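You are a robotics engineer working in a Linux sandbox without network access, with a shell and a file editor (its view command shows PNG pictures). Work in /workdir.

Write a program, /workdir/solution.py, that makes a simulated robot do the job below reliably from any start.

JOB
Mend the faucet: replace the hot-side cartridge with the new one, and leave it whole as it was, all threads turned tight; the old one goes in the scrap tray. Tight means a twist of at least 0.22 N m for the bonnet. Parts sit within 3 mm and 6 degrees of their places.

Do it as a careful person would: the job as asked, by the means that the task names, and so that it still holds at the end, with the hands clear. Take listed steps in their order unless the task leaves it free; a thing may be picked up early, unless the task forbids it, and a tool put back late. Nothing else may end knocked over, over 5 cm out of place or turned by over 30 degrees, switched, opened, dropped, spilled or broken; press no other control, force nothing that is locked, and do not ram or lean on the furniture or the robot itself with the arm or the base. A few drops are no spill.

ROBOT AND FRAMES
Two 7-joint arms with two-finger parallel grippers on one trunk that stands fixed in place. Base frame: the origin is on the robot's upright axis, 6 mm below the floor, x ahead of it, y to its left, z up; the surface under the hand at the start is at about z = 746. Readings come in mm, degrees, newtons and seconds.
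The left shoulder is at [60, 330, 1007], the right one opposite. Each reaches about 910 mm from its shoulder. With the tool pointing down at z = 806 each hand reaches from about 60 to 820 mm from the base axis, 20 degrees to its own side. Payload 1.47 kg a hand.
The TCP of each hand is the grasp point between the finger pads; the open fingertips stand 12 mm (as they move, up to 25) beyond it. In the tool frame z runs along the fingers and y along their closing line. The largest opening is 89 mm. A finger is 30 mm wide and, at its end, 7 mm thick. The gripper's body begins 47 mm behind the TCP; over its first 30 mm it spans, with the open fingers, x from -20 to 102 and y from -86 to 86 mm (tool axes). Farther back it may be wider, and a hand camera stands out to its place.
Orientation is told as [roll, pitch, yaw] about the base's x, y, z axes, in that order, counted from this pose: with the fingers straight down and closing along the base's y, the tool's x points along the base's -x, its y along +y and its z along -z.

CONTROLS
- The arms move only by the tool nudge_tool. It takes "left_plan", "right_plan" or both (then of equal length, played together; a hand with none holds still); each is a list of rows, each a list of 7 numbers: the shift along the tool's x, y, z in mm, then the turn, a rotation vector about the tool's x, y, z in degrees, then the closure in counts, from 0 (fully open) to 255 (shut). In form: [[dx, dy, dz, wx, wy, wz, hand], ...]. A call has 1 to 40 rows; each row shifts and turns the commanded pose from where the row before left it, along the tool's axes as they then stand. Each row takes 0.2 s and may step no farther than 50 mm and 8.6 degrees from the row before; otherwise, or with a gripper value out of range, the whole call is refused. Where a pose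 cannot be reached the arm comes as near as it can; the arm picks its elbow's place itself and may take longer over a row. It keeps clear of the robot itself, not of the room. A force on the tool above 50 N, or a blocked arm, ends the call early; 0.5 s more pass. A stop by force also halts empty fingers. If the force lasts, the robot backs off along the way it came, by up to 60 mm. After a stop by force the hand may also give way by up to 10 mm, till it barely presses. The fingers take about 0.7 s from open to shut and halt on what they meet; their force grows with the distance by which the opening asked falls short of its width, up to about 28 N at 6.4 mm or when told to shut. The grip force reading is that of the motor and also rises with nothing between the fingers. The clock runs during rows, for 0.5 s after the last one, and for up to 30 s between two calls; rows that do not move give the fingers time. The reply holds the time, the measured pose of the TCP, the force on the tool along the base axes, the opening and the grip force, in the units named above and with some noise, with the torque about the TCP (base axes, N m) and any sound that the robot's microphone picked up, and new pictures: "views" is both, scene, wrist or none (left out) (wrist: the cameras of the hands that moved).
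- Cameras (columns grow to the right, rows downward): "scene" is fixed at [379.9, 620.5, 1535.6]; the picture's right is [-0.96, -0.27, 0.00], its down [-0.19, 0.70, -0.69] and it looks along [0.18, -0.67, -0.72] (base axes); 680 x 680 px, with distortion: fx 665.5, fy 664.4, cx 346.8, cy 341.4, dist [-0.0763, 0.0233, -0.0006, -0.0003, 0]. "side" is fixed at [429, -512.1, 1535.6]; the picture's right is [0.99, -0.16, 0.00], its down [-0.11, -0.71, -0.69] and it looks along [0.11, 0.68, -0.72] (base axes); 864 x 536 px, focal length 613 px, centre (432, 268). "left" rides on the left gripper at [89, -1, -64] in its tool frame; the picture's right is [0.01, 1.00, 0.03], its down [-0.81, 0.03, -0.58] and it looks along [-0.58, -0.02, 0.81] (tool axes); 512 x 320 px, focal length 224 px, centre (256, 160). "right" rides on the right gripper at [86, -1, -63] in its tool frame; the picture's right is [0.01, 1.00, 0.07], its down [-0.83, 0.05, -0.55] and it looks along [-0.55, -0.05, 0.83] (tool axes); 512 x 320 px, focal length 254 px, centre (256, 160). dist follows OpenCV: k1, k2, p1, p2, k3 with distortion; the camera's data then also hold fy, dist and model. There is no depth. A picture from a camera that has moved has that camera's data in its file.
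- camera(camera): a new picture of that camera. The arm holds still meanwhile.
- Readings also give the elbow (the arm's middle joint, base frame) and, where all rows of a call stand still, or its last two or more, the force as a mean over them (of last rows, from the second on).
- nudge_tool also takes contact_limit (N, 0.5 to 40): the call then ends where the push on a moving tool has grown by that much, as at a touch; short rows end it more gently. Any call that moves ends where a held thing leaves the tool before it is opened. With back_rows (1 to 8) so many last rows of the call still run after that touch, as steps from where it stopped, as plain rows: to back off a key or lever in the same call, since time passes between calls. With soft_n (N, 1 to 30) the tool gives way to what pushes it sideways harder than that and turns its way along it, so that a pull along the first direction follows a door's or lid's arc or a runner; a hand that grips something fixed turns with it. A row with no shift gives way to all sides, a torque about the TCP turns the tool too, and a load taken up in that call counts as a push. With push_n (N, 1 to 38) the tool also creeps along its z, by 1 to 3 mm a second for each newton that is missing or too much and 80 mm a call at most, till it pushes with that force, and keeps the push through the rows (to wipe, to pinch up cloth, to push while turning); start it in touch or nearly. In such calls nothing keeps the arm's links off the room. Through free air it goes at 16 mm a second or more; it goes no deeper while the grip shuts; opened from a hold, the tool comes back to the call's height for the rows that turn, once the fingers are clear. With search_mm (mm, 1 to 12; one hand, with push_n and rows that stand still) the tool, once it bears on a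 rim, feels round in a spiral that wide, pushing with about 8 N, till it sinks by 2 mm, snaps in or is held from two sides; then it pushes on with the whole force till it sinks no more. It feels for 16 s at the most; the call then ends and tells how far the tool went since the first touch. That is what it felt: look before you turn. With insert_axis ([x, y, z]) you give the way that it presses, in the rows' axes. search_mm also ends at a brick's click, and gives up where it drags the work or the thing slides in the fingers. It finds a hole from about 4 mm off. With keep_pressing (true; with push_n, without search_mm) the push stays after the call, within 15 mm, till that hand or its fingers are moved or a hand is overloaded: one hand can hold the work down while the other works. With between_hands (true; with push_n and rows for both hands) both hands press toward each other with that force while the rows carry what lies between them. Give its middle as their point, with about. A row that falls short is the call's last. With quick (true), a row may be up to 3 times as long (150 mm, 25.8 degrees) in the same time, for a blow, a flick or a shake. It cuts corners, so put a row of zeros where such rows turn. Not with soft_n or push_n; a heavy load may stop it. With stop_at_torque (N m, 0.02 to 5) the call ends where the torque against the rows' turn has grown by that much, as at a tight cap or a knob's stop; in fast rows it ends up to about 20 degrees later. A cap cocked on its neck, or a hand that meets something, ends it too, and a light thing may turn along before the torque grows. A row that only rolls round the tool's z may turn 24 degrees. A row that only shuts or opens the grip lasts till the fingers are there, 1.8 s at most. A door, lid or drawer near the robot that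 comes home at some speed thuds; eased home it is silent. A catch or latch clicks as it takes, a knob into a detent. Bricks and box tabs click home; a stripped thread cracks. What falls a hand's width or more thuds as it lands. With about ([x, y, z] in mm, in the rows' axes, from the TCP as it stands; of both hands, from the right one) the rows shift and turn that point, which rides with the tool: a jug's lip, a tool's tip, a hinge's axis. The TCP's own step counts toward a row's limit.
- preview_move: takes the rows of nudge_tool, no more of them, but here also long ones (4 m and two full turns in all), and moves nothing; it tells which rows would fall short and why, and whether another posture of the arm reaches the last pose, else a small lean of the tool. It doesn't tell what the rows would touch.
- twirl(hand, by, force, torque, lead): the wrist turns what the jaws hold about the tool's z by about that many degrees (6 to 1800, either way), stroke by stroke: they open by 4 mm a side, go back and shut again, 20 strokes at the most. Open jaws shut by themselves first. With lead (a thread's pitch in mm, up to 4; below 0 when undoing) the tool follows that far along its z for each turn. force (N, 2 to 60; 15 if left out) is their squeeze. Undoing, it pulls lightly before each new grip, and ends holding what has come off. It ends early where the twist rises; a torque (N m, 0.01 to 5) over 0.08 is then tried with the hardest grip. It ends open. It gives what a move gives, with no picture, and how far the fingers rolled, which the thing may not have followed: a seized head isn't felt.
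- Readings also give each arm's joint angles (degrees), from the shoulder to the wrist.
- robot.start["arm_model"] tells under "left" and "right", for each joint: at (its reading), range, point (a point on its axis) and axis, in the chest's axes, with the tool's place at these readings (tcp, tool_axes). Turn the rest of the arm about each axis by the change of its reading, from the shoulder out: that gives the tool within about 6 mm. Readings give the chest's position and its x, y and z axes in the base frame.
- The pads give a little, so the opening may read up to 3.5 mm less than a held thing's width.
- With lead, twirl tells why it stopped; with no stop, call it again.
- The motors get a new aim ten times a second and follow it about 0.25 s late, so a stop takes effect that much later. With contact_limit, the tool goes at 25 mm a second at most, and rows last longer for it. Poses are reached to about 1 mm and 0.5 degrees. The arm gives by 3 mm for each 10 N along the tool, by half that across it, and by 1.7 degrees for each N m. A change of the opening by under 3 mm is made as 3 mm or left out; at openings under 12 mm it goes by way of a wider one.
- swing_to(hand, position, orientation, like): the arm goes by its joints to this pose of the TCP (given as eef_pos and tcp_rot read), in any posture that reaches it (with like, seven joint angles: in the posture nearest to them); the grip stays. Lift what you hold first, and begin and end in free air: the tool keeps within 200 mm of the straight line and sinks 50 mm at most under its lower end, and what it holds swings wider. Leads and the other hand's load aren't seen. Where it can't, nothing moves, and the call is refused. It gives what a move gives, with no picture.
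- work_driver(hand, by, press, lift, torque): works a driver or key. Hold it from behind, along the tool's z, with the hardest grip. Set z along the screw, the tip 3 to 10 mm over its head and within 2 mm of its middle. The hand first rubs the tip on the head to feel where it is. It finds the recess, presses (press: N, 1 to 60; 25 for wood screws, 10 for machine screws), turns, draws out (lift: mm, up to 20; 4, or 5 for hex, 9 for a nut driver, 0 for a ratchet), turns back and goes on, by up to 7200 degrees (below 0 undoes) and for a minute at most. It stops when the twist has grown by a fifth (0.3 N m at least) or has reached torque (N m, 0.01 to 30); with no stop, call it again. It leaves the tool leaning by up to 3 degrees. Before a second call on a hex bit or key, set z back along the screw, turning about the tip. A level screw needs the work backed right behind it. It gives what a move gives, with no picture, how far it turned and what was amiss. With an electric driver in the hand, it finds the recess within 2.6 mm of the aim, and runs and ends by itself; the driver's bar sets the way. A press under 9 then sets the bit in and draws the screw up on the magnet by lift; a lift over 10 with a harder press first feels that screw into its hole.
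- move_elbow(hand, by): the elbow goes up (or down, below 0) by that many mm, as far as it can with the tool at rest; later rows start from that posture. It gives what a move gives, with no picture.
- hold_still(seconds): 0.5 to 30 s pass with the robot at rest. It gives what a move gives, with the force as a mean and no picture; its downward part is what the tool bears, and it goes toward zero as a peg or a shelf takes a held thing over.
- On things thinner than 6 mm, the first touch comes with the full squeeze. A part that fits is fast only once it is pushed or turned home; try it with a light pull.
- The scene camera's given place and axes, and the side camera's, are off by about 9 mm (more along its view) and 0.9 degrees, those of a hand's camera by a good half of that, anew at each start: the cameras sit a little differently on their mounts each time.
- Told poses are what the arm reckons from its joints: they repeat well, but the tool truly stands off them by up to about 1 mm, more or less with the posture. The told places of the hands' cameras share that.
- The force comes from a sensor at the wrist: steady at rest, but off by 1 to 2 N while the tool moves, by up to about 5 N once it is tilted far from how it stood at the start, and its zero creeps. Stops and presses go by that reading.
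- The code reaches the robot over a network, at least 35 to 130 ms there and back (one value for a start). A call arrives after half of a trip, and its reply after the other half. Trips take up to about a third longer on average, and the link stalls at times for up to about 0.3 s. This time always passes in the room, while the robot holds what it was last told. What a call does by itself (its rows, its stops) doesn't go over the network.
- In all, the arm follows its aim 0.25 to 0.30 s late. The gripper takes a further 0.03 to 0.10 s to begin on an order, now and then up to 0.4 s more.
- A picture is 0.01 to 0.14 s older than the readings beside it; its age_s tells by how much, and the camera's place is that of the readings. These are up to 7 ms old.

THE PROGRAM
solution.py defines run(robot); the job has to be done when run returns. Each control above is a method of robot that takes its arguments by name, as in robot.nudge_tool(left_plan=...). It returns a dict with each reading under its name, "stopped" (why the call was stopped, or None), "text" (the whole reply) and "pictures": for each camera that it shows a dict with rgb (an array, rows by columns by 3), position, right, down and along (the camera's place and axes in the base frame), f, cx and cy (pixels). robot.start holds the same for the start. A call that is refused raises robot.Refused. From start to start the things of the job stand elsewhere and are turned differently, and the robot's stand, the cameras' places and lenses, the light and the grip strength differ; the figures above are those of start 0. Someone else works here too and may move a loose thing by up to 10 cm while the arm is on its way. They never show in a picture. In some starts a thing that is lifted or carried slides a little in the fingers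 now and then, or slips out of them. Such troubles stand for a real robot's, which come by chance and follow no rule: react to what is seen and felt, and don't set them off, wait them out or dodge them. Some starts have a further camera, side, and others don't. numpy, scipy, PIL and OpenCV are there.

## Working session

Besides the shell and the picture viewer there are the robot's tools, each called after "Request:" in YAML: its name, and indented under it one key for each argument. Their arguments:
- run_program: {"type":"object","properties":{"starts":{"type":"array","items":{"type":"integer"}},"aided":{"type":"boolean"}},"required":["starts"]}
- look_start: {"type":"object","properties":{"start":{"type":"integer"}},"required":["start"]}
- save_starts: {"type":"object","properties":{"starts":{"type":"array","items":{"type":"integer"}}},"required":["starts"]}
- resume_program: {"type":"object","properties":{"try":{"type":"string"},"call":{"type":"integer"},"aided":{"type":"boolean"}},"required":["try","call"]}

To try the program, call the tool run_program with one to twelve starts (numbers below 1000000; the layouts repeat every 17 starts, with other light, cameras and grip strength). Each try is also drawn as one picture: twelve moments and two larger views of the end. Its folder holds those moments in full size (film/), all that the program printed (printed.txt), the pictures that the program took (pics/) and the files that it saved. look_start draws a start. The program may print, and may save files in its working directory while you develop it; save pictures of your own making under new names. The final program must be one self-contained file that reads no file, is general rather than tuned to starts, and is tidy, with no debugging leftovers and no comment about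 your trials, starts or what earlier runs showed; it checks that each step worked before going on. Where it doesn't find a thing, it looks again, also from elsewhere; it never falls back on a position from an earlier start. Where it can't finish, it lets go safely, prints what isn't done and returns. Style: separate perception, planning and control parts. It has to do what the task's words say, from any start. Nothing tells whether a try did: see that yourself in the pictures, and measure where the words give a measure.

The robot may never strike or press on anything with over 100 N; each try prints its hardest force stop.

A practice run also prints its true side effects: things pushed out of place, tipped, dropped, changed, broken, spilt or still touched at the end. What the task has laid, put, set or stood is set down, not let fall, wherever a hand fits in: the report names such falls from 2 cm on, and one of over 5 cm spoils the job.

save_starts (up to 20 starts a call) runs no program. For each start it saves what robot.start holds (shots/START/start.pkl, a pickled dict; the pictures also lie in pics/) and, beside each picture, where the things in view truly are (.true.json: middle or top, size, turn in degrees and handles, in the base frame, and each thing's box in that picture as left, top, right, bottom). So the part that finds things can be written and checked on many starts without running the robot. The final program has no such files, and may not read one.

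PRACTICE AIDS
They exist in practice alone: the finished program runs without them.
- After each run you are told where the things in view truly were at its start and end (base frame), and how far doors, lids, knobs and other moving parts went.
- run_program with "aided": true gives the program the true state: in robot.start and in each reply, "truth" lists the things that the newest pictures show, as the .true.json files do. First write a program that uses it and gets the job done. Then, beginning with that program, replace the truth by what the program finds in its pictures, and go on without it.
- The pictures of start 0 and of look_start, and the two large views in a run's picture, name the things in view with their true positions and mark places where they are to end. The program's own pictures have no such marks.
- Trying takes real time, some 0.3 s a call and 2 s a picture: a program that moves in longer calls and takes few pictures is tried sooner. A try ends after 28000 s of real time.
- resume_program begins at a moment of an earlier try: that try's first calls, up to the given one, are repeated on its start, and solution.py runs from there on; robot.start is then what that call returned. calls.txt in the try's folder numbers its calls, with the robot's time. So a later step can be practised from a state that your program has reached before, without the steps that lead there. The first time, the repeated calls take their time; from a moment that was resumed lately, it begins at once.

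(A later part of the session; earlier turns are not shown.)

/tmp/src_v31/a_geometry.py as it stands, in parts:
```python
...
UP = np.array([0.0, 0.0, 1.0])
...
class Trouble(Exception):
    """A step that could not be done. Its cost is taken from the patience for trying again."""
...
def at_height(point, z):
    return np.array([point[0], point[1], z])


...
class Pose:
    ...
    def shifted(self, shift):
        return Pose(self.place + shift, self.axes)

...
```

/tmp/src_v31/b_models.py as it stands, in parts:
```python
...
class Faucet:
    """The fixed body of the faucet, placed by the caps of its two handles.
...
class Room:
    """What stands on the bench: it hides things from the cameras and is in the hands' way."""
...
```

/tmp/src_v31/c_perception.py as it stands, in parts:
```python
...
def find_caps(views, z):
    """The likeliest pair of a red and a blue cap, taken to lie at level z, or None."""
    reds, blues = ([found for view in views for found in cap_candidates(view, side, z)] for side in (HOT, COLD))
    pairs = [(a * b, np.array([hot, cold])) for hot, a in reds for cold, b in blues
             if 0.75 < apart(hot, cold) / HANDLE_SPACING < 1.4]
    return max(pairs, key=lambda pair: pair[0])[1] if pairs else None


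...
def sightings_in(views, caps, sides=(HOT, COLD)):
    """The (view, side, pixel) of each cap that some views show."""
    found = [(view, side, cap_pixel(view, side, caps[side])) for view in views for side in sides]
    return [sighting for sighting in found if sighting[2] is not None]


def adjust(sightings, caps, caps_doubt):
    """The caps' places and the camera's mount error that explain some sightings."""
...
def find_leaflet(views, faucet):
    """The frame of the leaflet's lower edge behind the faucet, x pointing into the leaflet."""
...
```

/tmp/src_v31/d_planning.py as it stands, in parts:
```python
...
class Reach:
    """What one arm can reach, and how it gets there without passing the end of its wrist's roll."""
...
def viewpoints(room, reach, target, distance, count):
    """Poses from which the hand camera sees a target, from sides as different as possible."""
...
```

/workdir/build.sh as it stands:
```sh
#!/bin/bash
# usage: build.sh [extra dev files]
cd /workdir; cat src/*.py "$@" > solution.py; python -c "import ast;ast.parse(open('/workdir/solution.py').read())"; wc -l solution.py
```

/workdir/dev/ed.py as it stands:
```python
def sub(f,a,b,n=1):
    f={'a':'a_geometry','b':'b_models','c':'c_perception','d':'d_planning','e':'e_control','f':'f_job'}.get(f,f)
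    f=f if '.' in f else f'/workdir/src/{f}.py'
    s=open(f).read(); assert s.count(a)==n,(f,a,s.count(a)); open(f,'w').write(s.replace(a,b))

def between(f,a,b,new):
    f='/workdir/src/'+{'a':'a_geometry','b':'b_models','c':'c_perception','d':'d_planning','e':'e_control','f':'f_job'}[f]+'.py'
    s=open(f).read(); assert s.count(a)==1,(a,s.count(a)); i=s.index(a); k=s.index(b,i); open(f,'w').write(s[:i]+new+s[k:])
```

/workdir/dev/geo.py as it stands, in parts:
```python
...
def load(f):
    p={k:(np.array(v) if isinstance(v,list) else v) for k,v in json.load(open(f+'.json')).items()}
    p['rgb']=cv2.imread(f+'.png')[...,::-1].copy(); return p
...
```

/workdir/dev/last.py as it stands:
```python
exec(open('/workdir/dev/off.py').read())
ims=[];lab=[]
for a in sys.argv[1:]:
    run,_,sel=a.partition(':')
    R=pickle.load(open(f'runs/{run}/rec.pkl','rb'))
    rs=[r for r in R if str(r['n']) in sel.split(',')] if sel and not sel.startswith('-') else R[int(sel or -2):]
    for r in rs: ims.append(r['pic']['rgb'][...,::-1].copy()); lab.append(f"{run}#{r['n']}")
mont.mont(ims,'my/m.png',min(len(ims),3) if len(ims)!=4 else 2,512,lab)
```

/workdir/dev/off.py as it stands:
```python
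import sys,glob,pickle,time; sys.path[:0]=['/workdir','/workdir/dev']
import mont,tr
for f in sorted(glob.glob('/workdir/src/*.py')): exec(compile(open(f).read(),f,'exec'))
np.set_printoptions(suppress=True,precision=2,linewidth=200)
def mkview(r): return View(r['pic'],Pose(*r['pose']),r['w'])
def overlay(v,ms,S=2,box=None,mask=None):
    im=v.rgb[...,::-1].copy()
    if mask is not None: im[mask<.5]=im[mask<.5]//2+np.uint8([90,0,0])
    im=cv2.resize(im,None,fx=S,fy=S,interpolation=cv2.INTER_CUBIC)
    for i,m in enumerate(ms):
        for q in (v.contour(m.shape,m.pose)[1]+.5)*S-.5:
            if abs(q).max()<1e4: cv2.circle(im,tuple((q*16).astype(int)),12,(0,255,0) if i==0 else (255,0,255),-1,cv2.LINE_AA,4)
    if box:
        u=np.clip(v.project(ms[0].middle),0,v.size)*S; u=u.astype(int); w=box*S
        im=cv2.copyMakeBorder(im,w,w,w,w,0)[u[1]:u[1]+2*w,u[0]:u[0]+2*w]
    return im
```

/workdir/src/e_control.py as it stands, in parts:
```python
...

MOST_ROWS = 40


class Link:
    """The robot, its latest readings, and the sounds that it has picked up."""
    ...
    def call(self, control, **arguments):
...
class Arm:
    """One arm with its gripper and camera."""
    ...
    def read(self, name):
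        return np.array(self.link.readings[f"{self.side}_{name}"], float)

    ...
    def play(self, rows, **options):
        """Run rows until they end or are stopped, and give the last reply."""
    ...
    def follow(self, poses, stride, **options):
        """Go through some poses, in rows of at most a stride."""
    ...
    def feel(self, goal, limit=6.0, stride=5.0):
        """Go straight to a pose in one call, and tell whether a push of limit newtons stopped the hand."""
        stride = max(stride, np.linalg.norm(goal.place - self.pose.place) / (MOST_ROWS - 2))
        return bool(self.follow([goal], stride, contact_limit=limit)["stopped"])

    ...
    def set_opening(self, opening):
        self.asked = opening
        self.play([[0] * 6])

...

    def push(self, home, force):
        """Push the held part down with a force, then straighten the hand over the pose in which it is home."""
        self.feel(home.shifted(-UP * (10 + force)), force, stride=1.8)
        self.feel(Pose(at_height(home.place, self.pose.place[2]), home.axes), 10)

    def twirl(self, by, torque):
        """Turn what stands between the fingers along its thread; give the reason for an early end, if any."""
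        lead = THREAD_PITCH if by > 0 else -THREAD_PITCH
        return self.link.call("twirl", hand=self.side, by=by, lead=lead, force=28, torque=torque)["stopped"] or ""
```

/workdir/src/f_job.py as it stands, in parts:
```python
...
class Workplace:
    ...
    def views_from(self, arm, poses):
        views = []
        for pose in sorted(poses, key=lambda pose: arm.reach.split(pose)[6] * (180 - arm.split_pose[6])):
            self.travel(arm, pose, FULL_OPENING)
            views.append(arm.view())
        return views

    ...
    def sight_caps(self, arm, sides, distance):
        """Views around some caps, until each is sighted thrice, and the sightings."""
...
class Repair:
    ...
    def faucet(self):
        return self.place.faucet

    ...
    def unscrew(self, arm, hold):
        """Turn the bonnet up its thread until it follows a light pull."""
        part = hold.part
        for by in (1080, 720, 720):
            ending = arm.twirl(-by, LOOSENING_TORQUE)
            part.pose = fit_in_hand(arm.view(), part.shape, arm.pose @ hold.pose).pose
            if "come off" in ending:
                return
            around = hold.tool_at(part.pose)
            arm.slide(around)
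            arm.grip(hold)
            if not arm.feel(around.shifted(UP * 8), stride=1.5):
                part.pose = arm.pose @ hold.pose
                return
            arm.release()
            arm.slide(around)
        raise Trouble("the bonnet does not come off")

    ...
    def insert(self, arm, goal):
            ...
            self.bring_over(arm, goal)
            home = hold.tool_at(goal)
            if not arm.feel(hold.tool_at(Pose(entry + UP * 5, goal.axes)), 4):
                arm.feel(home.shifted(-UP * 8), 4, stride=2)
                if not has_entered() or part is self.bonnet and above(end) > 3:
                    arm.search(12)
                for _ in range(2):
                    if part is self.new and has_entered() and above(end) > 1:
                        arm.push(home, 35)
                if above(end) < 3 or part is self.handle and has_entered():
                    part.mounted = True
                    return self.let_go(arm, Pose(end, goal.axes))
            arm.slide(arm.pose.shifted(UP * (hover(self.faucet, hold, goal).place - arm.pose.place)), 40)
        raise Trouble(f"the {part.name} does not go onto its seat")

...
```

```bash
cd /workdir && cat > /tmp/e.py <<'EOF'
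exec(open('dev/ed.py').read())
between('f','''    def sight_caps(self''','''    def measure_faucet''','''    def sight_caps(self, arm, sides, distance):
        """Views around some caps, if possible until each is sighted thrice, and the sightings."""
        def count(wanted):
            return sum(side == wanted for _, side, _ in sightings)

        caps, room = self.faucet.caps, self.room()
        views = self.views_from(arm, viewpoints(room, arm.reach, caps[sides].mean(axis=0), distance, 4))
        sightings = sightings_in(views, caps, sides)
        for wanted in sides:
            further = (pose for target, other in product((caps[wanted], caps.mean(axis=0)), (180, 135, 215))
                       for pose in viewpoints(room, arm.reach, target, other, 6))
            while count(wanted) < 3 and (pose := next(further, None)):
                views += self.views_from(arm, [pose])
                sightings += sightings_in(views[-1:], caps, sides)
            if count(wanted) < 2:
                raise Trouble("the handles' caps cannot be made out")
        return views, sightings

''')
EOF
python /tmp/e.py; python --version; sed -n '/def sight_caps/,/def feel_top/p' src/f_job.py | head -28; cat > /tmp/t.py <<'EOF'
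exec(open('/workdir/dev/off.py').read())
for d in sorted(glob.glob('runs/039*/rec.pkl')+glob.glob('runs/042*/rec.pkl')):
    R=pickle.load(open(d,'rb')); vs=[mkview(r) for r in R[:2]]
    caps=find_caps(vs,916)
    S=sightings_in(vs,caps); caps,m,rms=adjust(S,caps,30)
    F=Faucet(*caps); L=find_leaflet(vs,F); room=Room(F,L,[]); r=Reach('left')
    print(d[5:-8],len(S),len(viewpoints(room,r,caps.mean(0),240,16)),[[len(viewpoints(room,r,t,d,16)) for d in (180,135,215)] for t in (caps[0],caps[1],caps.mean(0))],[len(viewpoints(room,Reach('right'),caps[1],d,16)) for d in (230,150)])
EOF
python /tmp/t.py
```

```text
Python 3.13.15
    def sight_caps(self, arm, sides, distance):
        """Views around some caps, if possible until each is sighted thrice, and the sightings."""
        def count(wanted):
            return sum(side == wanted for _, side, _ in sightings)

        caps, room = self.faucet.caps, self.room()
        views = self.views_from(arm, viewpoints(room, arm.reach, caps[sides].mean(axis=0), distance, 4))
        sightings = sightings_in(views, caps, sides)
        for wanted in sides:
            further = (pose for target, other in product((caps[wanted], caps.mean(axis=0)), (180, 135, 215))
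                       for pose in viewpoints(room, arm.reach, target, other, 6))
            while count(wanted) < 3 and (pose := next(further, None)):
                views += self.views_from(arm, [pose])
                sightings += sightings_in(views[-1:], caps, sides)
            if count(wanted) < 2:
                raise Trouble("the handles' caps cannot be made out")
        return views, sightings

    def measure_faucet(self):
        """Place the faucet and the nearer hand's camera: from afar, from near by, and by touch."""
        def place_by(sightings, caps, doubt):
            caps, arm.mount, miss = adjust(sightings, caps, doubt)
            if miss > 0.6:
                raise Trouble("the pictures of the faucet do not agree")
            self.faucet = Faucet(*caps)

        self.spot_faucet()
        arm = self.arms_near(self.faucet.hot)[0]
039_start1004 4 11 [[16, 16, 14], [9, 8, 9], [11, 13, 11]] [11, 13]
039_start1005 4 14 [[16, 16, 16], [10, 10, 9], [14, 16, 14]] [16, 16]
039_start1006 3 16 [[16, 16, 16], [13, 16, 13], [16, 16, 16]] [16, 16]
039_start1008 4 10 [[14, 16, 14], [8, 7, 8], [11, 11, 11]] [10, 11]
039_start1009 3 9 [[13, 16, 12], [3, 5, 3], [9, 10, 9]] [16, 16]
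039_start1010 4 14 [[16, 16, 16], [10, 10, 9], [14, 16, 14]] [16, 16]
039_start1011 4 10 [[16, 16, 16], [6, 7, 7], [11, 12, 11]] [11, 13]
039_start1012 3 16 [[16, 16, 16], [16, 16, 16], [16, 16, 16]] [2, 5]
042_start1013 4 8 [[13, 16, 12], [3, 4, 1], [10, 9, 10]] [11, 16]
042_start1014 4 13 [[16, 16, 16], [8, 9, 7], [14, 16, 14]] [16, 16]
042_start1015 4 14 [[16, 16, 16], [10, 11, 9], [16, 16, 14]] [16, 16]
042_start1016 4 11 [[16, 16, 15], [9, 8, 10], [12, 12, 11]] [11, 15]
042_start1017 4 10 [[15, 16, 13], [6, 5, 5], [10, 10, 10]] [16, 16]
042_start1018 2 16 [[16, 16, 16], [10, 10, 9], [16, 16, 16]] [16, 16]
042_start1019 4 16 [[16, 16, 16], [13, 13, 13], [16, 16, 16]] [16, 16]
042_start1020 3 16 [[16, 16, 16], [14, 16, 14], [16, 16, 16]] [14, 14]
042_start1021 4 11 [[16, 16, 15], [9, 8, 10], [12, 15, 11]] [11, 13]
042_start1022 4 16 [[16, 16, 16], [10, 10, 9], [14, 16, 16]] [16, 16]Traceback (most recent call last):
  File "/tmp/t.py", line 5, in <module>
    S=sightings_in(vs,caps); caps,m,rms=adjust(S,caps,30)
  File "/workdir/src/c_perception.py", line 206, in sightings_in
    found = [(view, side, cap_pixel(view, side, caps[side])) for view in views for side in sides]
                                                ~~~~^^^^^^
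TypeError: 'NoneType' object is not subscriptable
```

```bash
cd /workdir && awk '/STEP unscrew/{f=1} /STEP put the old/{f=0} f' runs/042_start1022/log.txt | grep "twirl\|TROUBLE\|  T \|reach_for>slide" | sed 's/lead=.*torque=1.5//' | cut -c1-250 | head -40; grep find_leaflet runs/042_start1022/log.txt runs/039_start1005/log.txt
```

```text
#53 t162 reach_for>slide>feel left_p=18 contac=5 [658.9  93.7 854.9] [-0.1  0.  60. ] F [-0.3 -0.2  0.2] Mz 0.01 w 65.7 j21,-89
#54 t233 pick>unscrew>twirl by=-1080  [658.2  93.8 860.8] [ -0.2   0.4 -29.8] F [-0.3  0.   0.1] Mz -0.01 w 60.3 j-24,161 fingers rolled: -990.0 strokes: 6
      T ('bonne', [658, 94, 853], 37, 0)
      T ('hot-s', [657, 94, 852], -92, 0)
#61 t272 pick>unscrew>twirl by=-720  [658.1  94.1 867.2] [  0.1   0.2 -29.5] F [-0.6 -0.2 -1.5] Mz -0.01 w 39.9 j-24,162 fingers rolled: -360.0 strokes: 3 stopped: it has come off its thread and is still held
      T ('bonne', [658, 94, 859], 37, 0)
      T ('bonne', [658, 94, 854], 44, 0) ('hot-s', [658, 94, 852], -92, 0)
TROUBLE the bonnet slipped out of the fingers
#76 t300 reach_for>slide>feel left_p=19 contac=5 [658.8  94.  862.5] [ 0.   0.2 60.1] F [-0.6  0.   0.1] Mz 0.0 w 64.8 j17,-91
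#77 t371 pick>unscrew>twirl by=-1080  [657.4  94.3 871.4] [ -0.1   0.  -30.2] F [-0.2 -0.3 -0.3] Mz -0.01 w 58.8 j-25,161 fingers rolled: -990.0 strokes: 6
      T ('bonne', [658, 94, 854], 46, 0)
#84 t441 pick>unscrew>twirl by=-720  [657.9  93.9 869. ] [ -0.5   0.2 -30.7] F [-0.1 -0.3 -0.5] Mz -0.02 w 58.8 j-23,161 fingers rolled: -720.0 strokes: 5
#91 t512 pick>unscrew>twirl by=-720  [659.5  93.3 869.4] [ -0.5  -0.1 -30.7] F [ 0.1 -0.1 -0.6] Mz -0.01 w 58.8 j-23,161 fingers rolled: -720.0 strokes: 5
      T ('bonne', [658, 94, 854], 45, 0)
TROUBLE the bonnet does not come off
#100 t534 reach_for>slide>feel left_p=19 contac=5 [659.   93.  860.7] [  0.4   0.  134.4] F [ 0.1 -0.2 -0.4] Mz -0.01 w 64.8 j9,-20
#101 t544 pick>unscrew>twirl by=-1080  [657.4  93.9 866.9] [ -0.4   0.  -25.8] F [ 0.  -0.2 -2.1] Mz -0.02 w 40.5 j-26,165 fingers rolled: -200.0 strokes: 2 stopped: it has come off its thread and is still held
      T ('bonne', [658, 93, 860], -114, 1)
      T ('bonne', [658, 93, 859], -114, 1)
      T ('bonne', [659, 94, 944], -114, 1)
      T ('bonne', [454, 238, 834], -169, 1)
      T ('bonne', [455, 238, 764], -169, 0)
      T ('bonne', [455, 238, 748], -169, 0)
runs/042_start1022/log.txt:   * find_leaflet [ 138.6 -115.2    0. ] -0 bench 742.7 scale 0.915 0.2s
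runs/042_start1022/log.txt:   * find_leaflet [ 138.8 -106.4    0. ] -1 bench 732.6 scale 0.951 0.6s
runs/039_start1005/log.txt:   * find_leaflet [ 135.6 -115.3    0. ] -0 bench 751.1 scale 0.921 0.3s
runs/039_start1005/log.txt:   * find_leaflet [ 141.3 -105.1    0. ] 0 bench 731.8 scale 0.955 0.6s
```

```bash
cd /workdir && sed -n '/^#77 /,/^#84 /p' runs/042_start1022/log.txt | cut -c1-200; cat > dev/x_resume.py <<'EOF'

def run(robot):
    np.set_printoptions(suppress=True, precision=1)
    link = Link(robot); arm = Arm(link, 'left'); arm.asked = 25
    def tr():
        return [(t['centre'],t['tilt'],t['yaw']) for t in link.call('camera', camera='left')['truth'] if t['name'] in ('bonnet','hot-side cartridge') and t['centre'][1] > 0]
    print(tr(), arm.pose.place, arm.opening)
    for i in range(8):
        r = arm.play([[0,0,-2,0,0,0],[0]*6,[0]*6])
        print(arm.pose.place, r['left_force'], r['left_moment'], tr())
EOF
./build.sh dev/x_resume.py; python dev/last.py 042_start1023:6,8,10 042_start1018:6,8
```

```text
#77 t371 pick>unscrew>twirl by=-1080 lead=-2.2 force=28 torque=1.5 [657.4  94.3 871.4] [ -0.1   0.  -30.2] F [-0.2 -0.3 -0.3] Mz -0.01 w 58.8 j-25,161 fingers rolled: -990.0 strokes: 6
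      T ('bonne', [658, 94, 854], 46, 0)
#78 pic left
   * fit_in_hand [657.4  94.3 854. ] tilt0 yaw-90 s0.43 d[ 0. -0. -9.] 0.0s
#79 t372 unscrew>slide>feel left_p=3 contac=8.0 [657.6  94.1 862.5] [ -0.1   0.  -30.2] F [-0.1 -0.3 -0.2] Mz -0.01 w 64.8 j-24,161
#80 t374 unscrew>grip>set_opening left_p=1 [657.5  94.  862.5] [ -0.1   0.  -30.2] F [-0.4 -0.3  0. ] Mz -0.01 w 39.3 j-24,161
#81 t375 pick>unscrew>feel left_p=7 contac=6.0 [657.5  94.  862.5] [ -0.1   0.  -30.2] F [-1.1 -0.4 -0.1] Mz -0.01 w 39.3 j-24,161 TOUCH 4 (
#82 t376 unscrew>release>set_opening left_p=1 [657.6  94.1 862.7] [ -0.1   0.  -30.2] F [-0.4 -0.3 -0.1] Mz -0.01 w 64.8 j-24,161
#83 t377 unscrew>slide>feel left_p=2 contac=8.0 [657.5  94.1 862.6] [ -0.1   0.  -30.2] F [-0.3 -0.3 -0.1] Mz -0.01 w 64.8 j-24,161
#84 t441 pick>unscrew>twirl by=-720 lead=-2.2 force=28 torque=1.5 [657.9  93.9 869. ] [ -0.5   0.2 -30.7] F [-0.1 -0.3 -0.5] Mz -0.02 w 58.8 j-23,161 fingers rolled: -720.0 strokes: 5
1874 solution.py
```

Request:
resume_program:
  try: "042_start1022"
  call: 80
  aided: true

```text
start 1022: the program ran to its end; ended at 384 s after 17 calls; force stops 0; side effects: tap bonnet hot is still touched; picture: runs/043_start1022/film.png
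truly, at the start (base frame, mm): new cartridge middle [724.0, -32.0, 763.0], turned -143.0 degrees; bonnet middle [658.0, 94.0, 848.0], turned 126.0 degrees; hot cross handle middle [658.0, 94.0, 881.0], turned -92.0 degrees; bonnet middle [652.0, -98.0, 847.0], turned -92.0 degrees; cold cross handle middle [652.0, -98.0, 881.0], turned -92.0 degrees; scrap dish top [548.0, -210.0, 735.0], turned -73.0 degrees; scrap tray middle [548.0, -210.0, 742.0], turned -73.0 degrees
truly, at the end (base frame, mm): new cartridge middle [724.0, -32.0, 763.0], turned -143.0 degrees; bonnet middle [658.0, 94.0, 870.0], turned 46.0 degrees; hot cross handle middle [555.0, 220.0, 745.0], turned -80.0 degrees; bonnet middle [652.0, -98.0, 847.0], turned -92.0 degrees; cold cross handle middle [652.0, -98.0, 881.0], turned -92.0 degrees; hot-side cartridge middle [658.0, 94.0, 852.0], turned -92.0 degrees; scrap dish top [548.0, -210.0, 735.0], turned -73.0 degrees; faucet leaflet middle [879.0, -109.0, 854.0], turned -90.0 degrees; scrap tray middle [548.0, -210.0, 742.0], turned -73.0 degrees
[([658.0, 94.0, 854.0], 0, 46.0), ([658.0, 94.0, 852.0], 0, -92.0)] [657.5  94.  862.2] 39.3
[657.6  94.1 864.9] [-0.4, -0.3, -1.6] [0.05, -0.06, -0.02] [([658.0, 94.0, 856.0], 0, 46.0), ([658.0, 94.0, 852.0], 0, -92.0)]
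[657.7  94.2 865.9] [-0.4, -0.1, -1.6] [0.02, -0.07, -0.02] [([658.0, 94.0, 857.0], 0, 46.0), ([658.0, 94.0, 852.0], 0, -92.0)]
[657.6  94.3 868.2] [-0.3, -0.1, -1.7] [0.02, -0.05, -0.01] [([658.0, 94.0, 860.0], 0, 46.0), ([658.0, 94.0, 852.0], 0, -92.0)]
[657.4  94.3 870. ] [-0.4, -0.2, -1.6] [0.03, -0.06, -0.02] [([658.0, 94.0, 861.0], 0, 46.0), ([658.0, 94.0, 852.0], 0, -92.0)]
[657.3  94.3 872.6] [-0.4, -0.2, -1.5] [0.03, -0.06, -0.02] [([658.0, 94.0, 864.0], 0, 46.0), ([658.0, 94.0, 852.0], 0, -92.0)]
[657.5  94.2 874.1] [-0.5, -0.1, -1.7] [0.01, -0.08, -0.02] [([658.0, 94.0, 865.0], 0, 46.0), ([658.0, 94.0, 852.0], 0, -92.0)]
[657.3  94.1 876.6] [-0.4, -0.1, -1.8] [0.02, -0.07, -0.02] [([658.0, 94.0, 868.0], 0, 46.0), ([658.0, 94.0, 852.0], 0, -92.0)]
[657.7  94.2 878.2] [-0.4, -0.1, -1.8] [0.03, -0.07, -0.02] [([658.0, 94.0, 870.0], 0, 46.0), ([658.0, 94.0, 852.0], 0, -92.0)]
```

View /workdir/my/m.png

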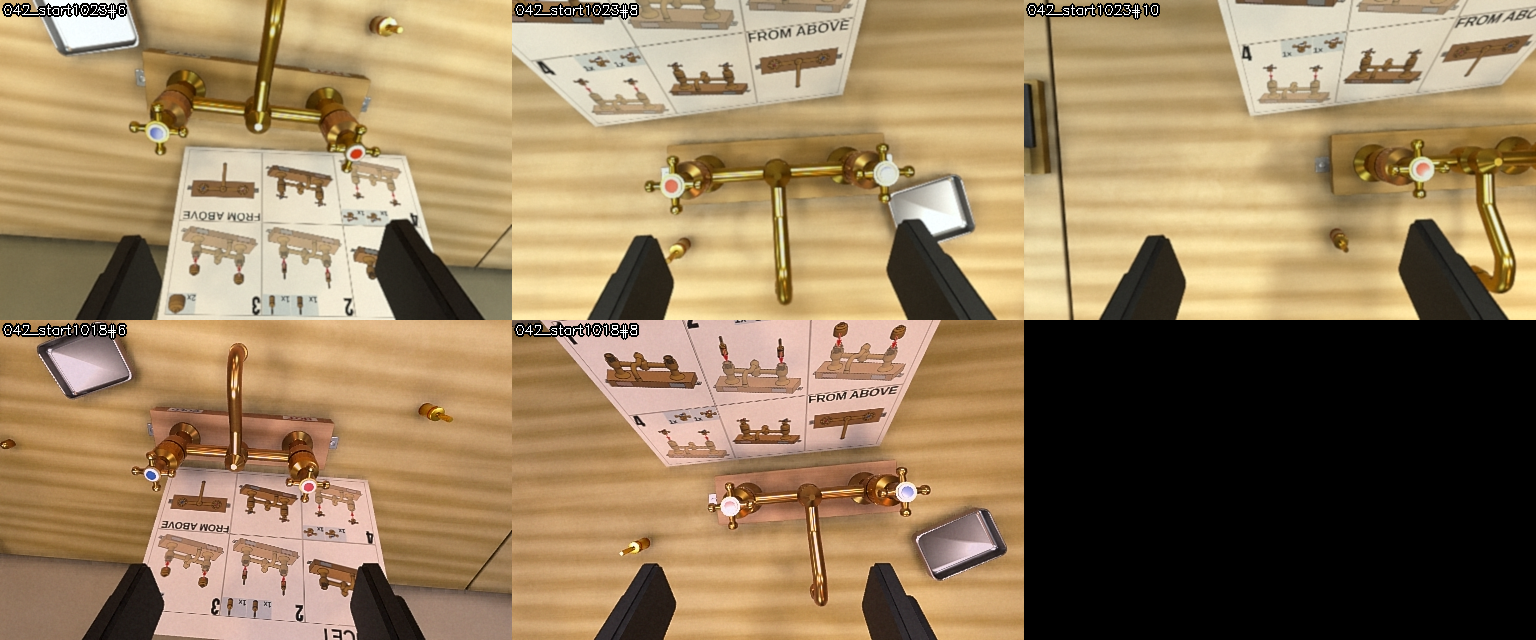

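```bash
cd /workdir && cat > dev/x_resume.py <<'EOF'

def run(robot):
    np.set_printoptions(suppress=True, precision=1)
    link = Link(robot); arm = Arm(link, 'left'); arm.asked = 25
    def tr():
        return [(t['centre'],t['tilt'],t['yaw']) for t in link.call('camera', camera='left')['truth'] if t['name'] in ('bonnet','hot-side cartridge') and t['centre'][1] > 0]
    for i in range(3):
        r = arm.follow([arm.pose.shifted(UP * 8)], 1.5, contact_limit=6)
        print(arm.pose.place, r['left_force'], r['left_moment'], r['stopped'], tr())
EOF
./build.sh dev/x_resume.py; sed -n '81,83p' runs/042_start1022/calls.txt | cut -c1-700
```

```text
1873 solution.py
81 375.1 s nudge_tool
82 376.1 s nudge_tool
83 377.2 s nudge_tool
```

Request:
resume_program:
  try: "042_start1022"
  call: 80
  aided: true

```text
start 1022: the program ran to its end; ended at 378 s after 6 calls; force stops 0; side effects: tap bonnet hot is still touched; picture: runs/044_start1022/film.png
truly, at the start (base frame, mm): new cartridge middle [724.0, -32.0, 763.0], turned -143.0 degrees; bonnet middle [658.0, 94.0, 848.0], turned 126.0 degrees; hot cross handle middle [658.0, 94.0, 881.0], turned -92.0 degrees; bonnet middle [652.0, -98.0, 847.0], turned -92.0 degrees; cold cross handle middle [652.0, -98.0, 881.0], turned -92.0 degrees; scrap dish top [548.0, -210.0, 735.0], turned -73.0 degrees; scrap tray middle [548.0, -210.0, 742.0], turned -73.0 degrees
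truly, at the end (base frame, mm): new cartridge middle [724.0, -32.0, 763.0], turned -143.0 degrees; bonnet middle [658.0, 94.0, 854.0], turned 46.0 degrees; hot cross handle middle [555.0, 220.0, 745.0], turned -80.0 degrees; bonnet middle [652.0, -98.0, 847.0], turned -92.0 degrees; cold cross handle middle [652.0, -98.0, 881.0], turned -92.0 degrees; hot-side cartridge middle [658.0, 94.0, 852.0], turned -92.0 degrees; scrap dish top [548.0, -210.0, 735.0], turned -73.0 degrees; faucet leaflet middle [879.0, -109.0, 854.0], turned -90.0 degrees; scrap tray middle [548.0, -210.0, 742.0], turned -73.0 degrees
[657.5  94.  862.2] [-0.9, -0.3, -0.2] [0.04, -0.06, -0.01] stopped in row 5 (left hand): the force on the tool changed by as much as was asked; the commanded pose now lies on the row's line, as far along as the tool got [([658.0, 94.0, 854.0], 0, 46.0), ([658.0, 94.0, 852.0], 0, -92.0)]
[657.5  94.  862.2] [-0.7, -0.1, -0.1] [0.03, -0.05, 0.0] stopped in row 5 (left hand): the force on the tool changed by as much as was asked; the commanded pose now lies on the row's line, as far along as the tool got [([658.0, 94.0, 854.0], 0, 46.0), ([658.0, 94.0, 852.0], 0, -92.0)]
[657.5  94.  862.2] [-0.7, 0.0, 0.0] [0.03, -0.01, 0.0] stopped in row 4 (left hand): the force on the tool changed by as much as was asked; the commanded pose now lies on the row's line, as far along as the tool got [([658.0, 94.0, 854.0], 0, 46.0), ([658.0, 94.0, 852.0], 0, -92.0)]
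```

```bash
cd /workdir && cat > dev/x_resume.py <<'EOF'

def run(robot):
    np.set_printoptions(suppress=True, precision=1)
    link = Link(robot); arm = Arm(link, 'left'); arm.asked = 25
    def tr():
        return [(t['centre'][2],t['tilt'],t['yaw']) for t in link.call('camera', camera='left')['truth'] if t['name'] in ('bonnet','hot-side cartridge') and t['centre'][1] > 0]
    p = arm.pose
    def show(n, r): print(n, arm.pose.place - p.place, r['left_force'], bool(r['stopped']), tr())
    show('lim6', arm.follow([p.shifted(UP * 8)], 1.5, contact_limit=6))
    for i in range(3): show('plain', arm.play([[0,0,-2,0,0,0],[0]*6,[0]*6]))
    show('down', arm.follow([p.shifted(-UP * 6)], 1.5, contact_limit=3))
    show('lim6', arm.follow([p.shifted(UP * 8)], 1.5, contact_limit=6))
    show('down', arm.follow([p.shifted(-UP * 6)], 1.5, contact_limit=3))
    arm.set_opening(64); arm.set_opening(25)
    show('lim6', arm.follow([p.shifted(UP * 8)], 1.5, contact_limit=6))
    show('lim15', arm.follow([p.shifted(UP * 8)], 1.5, contact_limit=15))
EOF
./build.sh dev/x_resume.py
```

```text
1880 solution.py
```

Request:
resume_program:
  try: "042_start1022"
  call: 80
  aided: true

```text
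start 1022: the program ran to its end; ended at 390 s after 20 calls; force stops 0; side effects: tap bonnet hot is still touched; picture: runs/045_start1022/film.png
truly, at the start (base frame, mm): new cartridge middle [724.0, -32.0, 763.0], turned -143.0 degrees; bonnet middle [658.0, 94.0, 848.0], turned 126.0 degrees; hot cross handle middle [658.0, 94.0, 881.0], turned -92.0 degrees; bonnet middle [652.0, -98.0, 847.0], turned -92.0 degrees; cold cross handle middle [652.0, -98.0, 881.0], turned -92.0 degrees; scrap dish top [548.0, -210.0, 735.0], turned -73.0 degrees; scrap tray middle [548.0, -210.0, 742.0], turned -73.0 degrees
truly, at the end (base frame, mm): new cartridge middle [724.0, -32.0, 763.0], turned -143.0 degrees; bonnet middle [658.0, 93.0, 862.0], turned 46.0 degrees; hot cross handle middle [555.0, 220.0, 745.0], turned -80.0 degrees; bonnet middle [652.0, -98.0, 847.0], turned -92.0 degrees; cold cross handle middle [652.0, -98.0, 881.0], turned -92.0 degrees; hot-side cartridge middle [658.0, 94.0, 852.0], turned -92.0 degrees; scrap dish top [548.0, -210.0, 735.0], turned -73.0 degrees; faucet leaflet middle [879.0, -109.0, 854.0], turned -90.0 degrees; scrap tray middle [548.0, -210.0, 742.0], turned -73.0 degrees
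lim6 [0. 0. 0.] [-0.9, -0.3, -0.2] True [(854.0, 0, 46.0), (852.0, 0, -92.0)]
plain [0.3 0.1 2.4] [-0.4, -0.4, -1.6] False [(856.0, 0, 46.0), (852.0, 0, -92.0)]
plain [0.2 0.1 3.8] [-0.3, -0.2, -1.7] False [(857.0, 0, 46.0), (852.0, 0, -92.0)]
plain [0.  0.2 6.1] [-0.1, -0.2, -1.8] False [(860.0, 0, 46.0), (852.0, 0, -92.0)]
down [-0.1  0.3  0.2] [-0.7, -0.2, -0.4] True [(854.0, 0, 46.0), (852.0, 0, -92.0)]
lim6 [-0.1  0.3  0.2] [-0.3, -0.3, -1.0] True [(854.0, 0, 46.0), (852.0, 0, -92.0)]
down [-0.1  0.4  0.2] [-0.4, -0.2, 0.0] True [(854.0, 0, 46.0), (852.0, 0, -92.0)]
lim6 [-0.1  0.4  0.3] [-0.6, -0.2, -0.3] True [(854.0, 0, 46.0), (852.0, 0, -92.0)]
lim15 [-0.3 -0.5  8.2] [-0.5, 0.0, -1.6] False [(862.0, 0, 46.0), (852.0, 0, -92.0)]
```

```bash
cd /workdir && cat > /tmp/e.py <<'EOF'
exec(open('dev/ed.py').read())
sub('f','if not arm.feel(around.shifted(UP * 8), stride=1.5):','if not arm.feel(around.shifted(UP * 24), 14, stride=1.2):')
sub('f','until it follows a light pull','until it follows a pull')
EOF
python /tmp/e.py; awk '/STEP seat the new/{f=1} /STEP press the handle/{f=0} f' runs/042_start1024/log.txt | grep "insert\|push\|feel_top>feel\|TROUBLE\|  T \|STEP\|search\|fit_in_hand" | sed 's/left_p=//; s/ Mz.*w / w/; s/ j[-0-9,]*//' | cut -c1-170 | head -120
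```

```text
STEP seat the new cartridge
      T ('new c', [448, 185, 830], -120, 0)
      T ('new c', [678, 169, 926], -124, 0)
      T ('new c', [678, 170, 926], -124, 0)
   * fit_in_hand [676.8 169.2 926.2] tilt0 yaw-0 s0.38 d[ 0.  0. -0.] 0.0s
#172 t578 fit>insert>feel 6 contac=4 [678.8 169.6 935.5] [   0.3   -0.1 -179.9] F [0.1 0.2 0. ] w8.1
      T ('new c', [678, 170, 905], -124, 0)
#173 t580 fit>insert>feel 20 contac=4 [679.  169.2 926.6] [   0.3   -0.2 -179.9] F [ 0.3 -0.2  0.8] w8.1 TOUCH 8 (
      T ('new c', [678, 169, 896], -124, 0)
#174 t585 insert>push>feel 38 contac=35 [682.3 169.7 910.1] [   0.2    0.8 -179.3] F [-2.2  0.9  2. ] w8.1 TOUCH 25 
      T ('new c', [680, 170, 882], -127, 6)
#175 t586 insert>push>feel 2 contac=10 [682.  169.8 910.2] [   0.3    1.  -179.6] F [ 6.2 -1.7 -0.6] w8.1
#176 t590 insert>push>feel 29 contac=35 [681.9 169.6 908.3] [   0.4    0.8 -179.4] F [-2.5  0.7  2.5] w8.1 TOUCH 17 
      T ('new c', [680, 170, 880], -127, 6)
#177 t592 insert>push>feel 2 contac=10 [681.8 169.7 908.3] [   0.4    0.5 -179.7] F [ 5.4 -1.7 -0.1] w8.1
      T ('new c', [680, 170, 880], -127, 5)
#182 t603 press_cartridge>feel_top>feel 28 contac=3 [677.7 169.5 939.5] [  -0.2    0.1 -179.7] F [0.2 0.1 1.3] w0.0 TOUCH 17 
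#183 t604 press_cartridge>feel_top>feel 2 contac=40 [677.3 169.7 943.6] [  -0.2    0.1 -179.7] F [ 0.4 -0.1  0.7] w0.0
#186 t612 press_cartridge>feel_top>feel 40 contac=25 [677.8 169.4 939.2] [   0.1    0.  -179.6] F [-0.3  0.   3.3] w0.0 TOUCH 25 
      T ('new c', [680, 170, 880], -127, 6)
#187 t613 press_cartridge>feel_top>feel 2 contac=40 [676.9 169.6 942.4] [   0.1   -0.1 -179.6] F [ 0.6 -0.2  0.5] w0.0
#188 t615 press_cartridge>feel_top>feel 17 contac=3 [677.1 169.4 939.6] [   0.1   -0.1 -179.6] F [ 0.4 -0.2  1.2] w0.0 TOUCH 5 (
#189 t616 press_cartridge>feel_top>feel 2 contac=40 [677.2 169.4 943.4] [   0.1   -0.1 -179.6] F [ 0.3 -0.2  0.4] w0.0
#192 t625 press_cartridge>feel_top>feel 40 contac=38 [677.8 169.  939.1] [   0.1    0.6 -179.9] F [-0.7  0.   3.5] w0.0 TOUCH 26 
      T ('new c', [680, 169, 880], -127, 6)
#193 t626 press_cartridge>feel_top>feel 2 contac=40 [677.2 169.2 942. ] [  -0.1    0.1 -179.9] F [ 0.5 -0.2  0.9] w0.0
#194 t627 press_cartridge>feel_top>feel 16 contac=3 [677.8 169.6 939.2] [  -0.1    0.1 -179.9] F [ 0.2 -0.1  1.2] w0.0 TOUCH 5 (
#195 t628 press_cartridge>feel_top>feel 2 contac=40 [677.6 169.7 943.2] [  -0.1    0.1 -179.9] F [ 0.5 -0.2  0.6] w0.0
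#198 t637 is_on_axis>feel_top>feel 39 contac=3 [677.7 169.6 939.3] [ -0.1   0.  179.6] F [0.5 0.  1.4] w0.0 TOUCH 27 
#199 t638 is_on_axis>feel_top>feel 2 contac=40 [677.6 169.8 943.6] [ -0.1   0.  179.6] F [ 0.6 -0.3  0.8] w0.0
      T ('new c', [678, 168, 880], -128, 3)
      T ('new c', [678, 168, 929], -129, 0)
      T ('new c', [509, 205, 830], -129, 0)
   * fit_in_hand [507.8 207.1 828.3] tilt0 yaw0 s0.50 d[-0.  -0.  -2.1] 0.0s
      T ('new c', [509, 204, 797], -129, 0)
      T ('new c', [510, 204, 780], -129, 0)
TROUBLE the new cartridge does not sit as it should
STEP seat the new cartridge
      T ('new c', [510, 204, 830], -129, 0)
      T ('new c', [678, 170, 924], -129, 0)
      T ('new c', [679, 170, 925], -129, 0)
   * fit_in_hand [677.5 169.4 924.5] tilt0 yaw0 s0.53 d[ 0. -0.  0.] 0.0s
#222 t688 fit>insert>feel 5 contac=4 [678.  169.8 937.2] [  -0.2    0.3 -165. ] F [ 0.3 -0.3 -0.2] w8.1
      T ('new c', [678, 170, 906], -129, 0)
#223 t690 fit>insert>feel 21 contac=4 [678.1 169.6 928.2] [  -0.3    0.2 -165. ] F [ 0.9 -0.4  1.1] w8.1 TOUCH 8 (
      T ('new c', [678, 170, 896], -129, 0)
#224 t696 insert>push>feel 38 contac=35 [681.2 170.3 907.6] [   0.     1.2 -164.9] F [-2.3  0.5  2.4] w8.1 TOUCH 27 
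      T ('new c', [680, 170, 880], -126, 6)
#225 t698 insert>push>feel 2 contac=10 [681.1 170.5 907.6] [   0.2    1.1 -164.9] F [ 4.9 -0.7 -0.2] w8.1
#230 t708 press_cartridge>feel_top>feel 28 contac=3 [677.3 169.2 938.6] [   0.2   -0.1 -164.9] F [ 0.1 -0.2  1.2] w0.0 TOUCH 16 
#231 t710 press_cartridge>feel_top>feel 2 contac=40 [677.  169.2 942.9] [   0.2    0.  -164.9] F [ 0.4 -0.3  0.4] w0.0
#234 t718 press_cartridge>feel_top>feel 40 contac=25 [677.8 169.  938.6] [   0.1    0.2 -165.2] F [-0.2  0.1  3.2] w0.0 TOUCH 26 
#235 t719 press_cartridge>feel_top>feel 2 contac=40 [676.8 169.2 941.4] [   0.1    0.1 -165.2] F [ 0.2 -0.3  0.8] w0.0
#236 t721 press_cartridge>feel_top>feel 16 contac=3 [677.2 169.6 938.7] [   0.1    0.  -165.2] F [-0.1 -0.2  1.4] w0.0 TOUCH 5 (
#237 t722 press_cartridge>feel_top>feel 2 contac=40 [677.1 169.8 942.7] [   0.1    0.  -165.2] F [0.3 0.1 0.4] w0.0
#240 t730 press_cartridge>feel_top>feel 40 contac=38 [677.  169.6 938.4] [   0.2    0.4 -165.1] F [-1.1 -0.2  3.5] w0.0 TOUCH 26 
      T ('new c', [680, 170, 879], -125, 5)
#241 t732 press_cartridge>feel_top>feel 2 contac=40 [676.4 169.8 941.3] [   0.    -0.1 -165.1] F [ 0.2 -0.3  0.7] w0.0
#242 t733 press_cartridge>feel_top>feel 16 contac=3 [676.8 169.7 938.3] [   0.    -0.1 -165.1] F [ 0.4 -0.4  1.5] w0.0 TOUCH 5 (
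#243 t734 press_cartridge>feel_top>feel 2 contac=40 [676.6 169.5 942.5] [   0.    -0.1 -165.1] F [ 0.3 -0.1  0.5] w0.0
#246 t743 is_on_axis>feel_top>feel 38 contac=3 [677.8 170.3 938.3] [   0.    -0.1 -165.1] F [-0.3 -0.2  1.4] w0.0 TOUCH 28 
#247 t744 is_on_axis>feel_top>feel 2 contac=40 [677.5 170.3 942.5] [   0.    -0.1 -165.1] F [ 0.4 -0.1  0.6] w0.0
      T ('new c', [680, 170, 929], -127, 2)
      T ('new c', [512, 208, 830], -128, 2)
   * fit_in_hand [508.6 207.2 826.4] tilt0 yaw-1 s0.41 d[-0.   0.  -3.3] 0.0s
      T ('new c', [512, 207, 797], -127, 2)
      T ('new c', [512, 207, 780], -127, 2)
      T ('new c', [511, 207, 780], -127, 0)
TROUBLE the new cartridge does not sit as it should
STEP seat the new cartridge
      T ('new c', [511, 207, 830], -127, 0)
      T ('new c', [677, 169, 925], -127, 0)
      T ('new c', [677, 169, 926], -127, 0)
   * fit_in_hand [676.6 169.4 926. ] tilt0 yaw-0 s0.42 d[ 0.  -0.   0.1] 0.0s
#270 t792 fit>insert>feel 6 contac=4 [678.1 169.7 936.8] [   0.3   -0.1 -179.9] F [ 0.6 -0.4  0.2] w8.1
      T ('new c', [679, 170, 905], -127, 0)
#271 t794 fit>insert>feel 20 contac=4 [678.  169.5 928.4] [   0.3   -0.1 -179.9] F [ 0.5 -0.3  1.3] w8.1 TOUCH 7 (
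      T ('new c', [679, 170, 896], -128, 0)
#272 t800 insert>push>feel 38 contac=35 [680.8 169.3 903.4] [   0.1    0.6 -179.7] F [-2.4  0.   3. ] w8.1 TOUCH 30 
      T ('new c', [679, 170, 876], -132, 4)
#273 t802 insert>push>feel 2 contac=10 [680.5 169.7 903.5] [   0.5    0.7 -179.6] F [ 6.7 -1.   0.2] w8.1
#278 t813 press_cartridge>feel_top>feel 27 contac=3 [677.9 170.  934.8] [   0.2   -0.3 -179.6] F [ 0.1 -0.3  1.6] w0.0 TOUCH 19 
#279 t814 press_cartridge>feel_top>feel 2 contac=40 [677.5 169.9 939.1] [   0.2   -0.2 -179.6] F [ 0.3 -0.2  0.7] w0.0
STEP screw the bonnet tight
      T ('bonne', [427, 358, 764], -130, 0)
TROUBLE the fingers missed the bonnet
STEP screw the bonnet tight
      T ('bonne', [427, 357, 764], -130, 0)
      T ('bonne', [427, 358, 848], -130, 0)
      T ('bonne', [678, 171, 956], -150, 0)
   * fit_in_hand [678.3 170.5 955.7] tilt0 yaw-20 s0.55 d[-0.   0.   0.1] 0.0s
#306 t876 fit>insert>feel 6 contac=4 [677.7 169.8 939. ] [   0.     0.1 -155.1] F [ 0.2 -0.1 -0.6] w43.6
      T ('bonne', [677, 170, 933], -150, 0)
#307 t880 fit>insert>feel 37 contac=4 [677.8 170.4 909.3] [   0.     0.1 -155.1] F [1.9 0.  0. ] w43.6 TOUCH 18 
      T ('new c', [679, 170, 876], -132, 3) ('bonne', [678, 170, 904], -150, 0)
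#308 t899 fit>insert>search 10 push_n=12 search=3 [677.7 169.8 881.1] [   0.     0.  -157.5] F [-0.1 -0.6  5.8] w43.6 the left tool went since the first touch: [-0.1, -0.
      T ('new c', [678, 170, 876], -132, 2) ('bonne', [678, 170, 877], -151, 0)
#309 t900 insert>search>feel 10 contac=2 [677.7 169.8 881.1] [   0.     0.  -157.5] F [ 3.3 -2.   0.2] w43.6 TOUCH 3 (
      T ('bonne', [678, 170, 872], 29, 0)
      T ('new c', [677, 170, 875], -133, 0) ('bonne', [678, 170, 871], 110, 0)
```

```bash
cd /workdir && cat > /tmp/e.py <<'EOF'
exec(open('dev/ed.py').read())
between('e','''    def push(self''','''    def twirl''','''    def shift_aim(self, shift):
        """Move the commanded pose, which under load lies apart from the measured one."""
        count = int(np.linalg.norm(shift) / 5) + 1
        self.play([[*(shift @ self.pose.axes / count), 0, 0, 0]] * count + [[0] * 6])

    def push(self, home, force):
        """Push straight down toward a place with a force, and ease off.

        The arm gives sideways under load, so each step steers it back over that place.
        """
        aim, unloaded = self.pose.place, self.read("force")
        while (load := self.read("force") - unloaded)[2] < force - 2 and aim[2] > home[2] - force - 10:
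            step = at_height(np.clip(home - self.pose.place + load / SIDEWAYS_STIFFNESS, -2, 2), -3)
            self.shift_aim(step)
            aim = aim + step
        self.shift_aim(self.pose.place - aim)

''')
sub('e','MOST_ROWS = 40\n','MOST_ROWS = 40\nSIDEWAYS_STIFFNESS = 2.5\n')
sub('f','arm.push(home, 35)','arm.push(home.place, 35)')
EOF
python /tmp/e.py
cat > dev/x_resume.py <<'EOF'

def run(robot):
    np.set_printoptions(suppress=True, precision=1)
    link = Link(robot); arm = Arm(link, 'left'); arm.asked = 0
    def tr():
        return [(t['centre'],t['tilt']) for t in link.call('camera', camera='left')['truth'] if t['name'] in ('new cartridge',)]
    sa = arm.shift_aim
    def w(s):
        sa(s); print(s, arm.pose.place, arm.read('force'), tr())
    arm.shift_aim = w
    arm.push(np.array([678.3, 169.6, 904.5]), 35)
EOF
./build.sh dev/x_resume.py
```

```text
1888 solution.py
```

Request:
resume_program:
  try: "042_start1024"
  call: 173
  aided: true

```text
start 1024: the program ran to its end; ended at 602 s after 38 calls; force stops 0; side effects: tap hot is still touched; picture: runs/046_start1024/film.png
truly, at the start (base frame, mm): new cartridge middle [447.0, 185.0, 780.0], turned -120.0 degrees; bonnet middle [678.0, 170.0, 871.0], turned -84.0 degrees; hot cross handle middle [678.0, 170.0, 908.0], turned -84.0 degrees; bonnet middle [699.0, -37.0, 871.0], turned -84.0 degrees; cold cross handle middle [699.0, -37.0, 908.0], turned -84.0 degrees; scrap dish top [610.0, -200.0, 749.0], turned -88.0 degrees
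truly, at the end (base frame, mm): new cartridge middle [678.0, 169.0, 875.0], turned -125.0 degrees; bonnet middle [428.0, 268.0, 764.0], turned -132.0 degrees; hot cross handle middle [529.0, 307.0, 760.0], turned -71.0 degrees; bonnet middle [699.0, -37.0, 871.0], turned -84.0 degrees; cold cross handle middle [699.0, -37.0, 908.0], turned -84.0 degrees; hot-side cartridge middle [608.0, -199.0, 784.0], turned 41.0 degrees; scrap dish top [610.0, -200.0, 749.0], turned -88.0 degrees; faucet leaflet middle [942.0, 114.0, 886.0], turned -85.0 degrees; scrap tray middle [610.0, -200.0, 756.0], turned -88.0 degrees
[-0.8  0.1 -3. ] [678.1 169.6 926.5] [0.5 0.  5.1] [([678.0, 169.0, 896.0], 1)]
[ 0.3  0.1 -3. ] [678.4 169.5 926.5] [-1.9  0.7  9.2] [([678.0, 169.0, 896.0], 0)]
[-1.   0.5 -3. ] [678.2 169.8 924.8] [ 0.2 -0.3 10. ] [([678.0, 170.0, 894.0], 1)]
[ 0.1 -0.2 -3. ] [678.7 169.4 922.6] [-0.5  0.6 10.6] [([678.0, 170.0, 892.0], 0)]
[-0.7  0.5 -3. ] [678.4 169.5 921.5] [-0.8 -0.4 12.8] [([678.0, 170.0, 891.0], 0)]
[-0.5  0.  -3. ] [678.1 169.5 921.5] [ 0.1  0.5 15.4] [([678.0, 170.0, 891.0], 1)]
[ 0.1  0.4 -3. ] [678.6 169.7 919.7] [-0.6 -0.3 16.9] [([678.0, 170.0, 889.0], 1)]
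[-0.7 -0.1 -3. ] [678.5 169.6 916.5] [-0.3  0.5 17. ] [([678.0, 170.0, 886.0], 0)]
[-0.4  0.3 -3. ] [678.2 169.6 913.6] [ 1.1 -0.2 16.4] [([678.0, 170.0, 883.0], 1)]
[ 0.4  0.  -3. ] [678.5 170.  909.4] [ 0.1 -0.4 16.6] [([678.0, 170.0, 879.0], 1)]
[-0.3 -0.5 -3. ] [678.2 169.4 907.5] [ 1.2 -0.1 16.5] [([678.0, 170.0, 877.0], 1)]
[ 0.5  0.2 -3. ] [678.3 169.5 905.3] [-0.7 -0.3 18.2] [([678.0, 170.0, 875.0], 0)]
[-0.4  0.1 -3. ] [678.2 169.5 905.1] [-1.4  0.1 21.2] [([678.0, 170.0, 875.0], 0)]
[-0.6  0.2 -3. ] [678.4 169.5 902.3] [ 0.4 -0.4 21.3] [([678.0, 170.0, 875.0], 0)]
[-0.1  0.  -3. ] [678.4 169.5 902.3] [-1.2  0.  24.9] [([678.0, 170.0, 875.0], 0)]
[-0.7  0.2 -3. ] [678.4 169.4 902.3] [-0.3 -0.1 28.2] [([678.0, 169.0, 875.0], 0)]
[-0.3  0.2 -3. ] [678.4 169.4 902.3] [-2.3  0.5 32.3] [([678.0, 169.0, 875.0], 0)]
[-1.1  0.5 -3. ] [678.2 169.3 902.3] [-1.7  0.7 35.6] [([678.0, 169.0, 875.0], 0)]
[ 5.4 -2.6 29.6] [678.7 169.3 902.2] [ 3.4 -1.   0.4] [([678.0, 169.0, 875.0], 0)]
```

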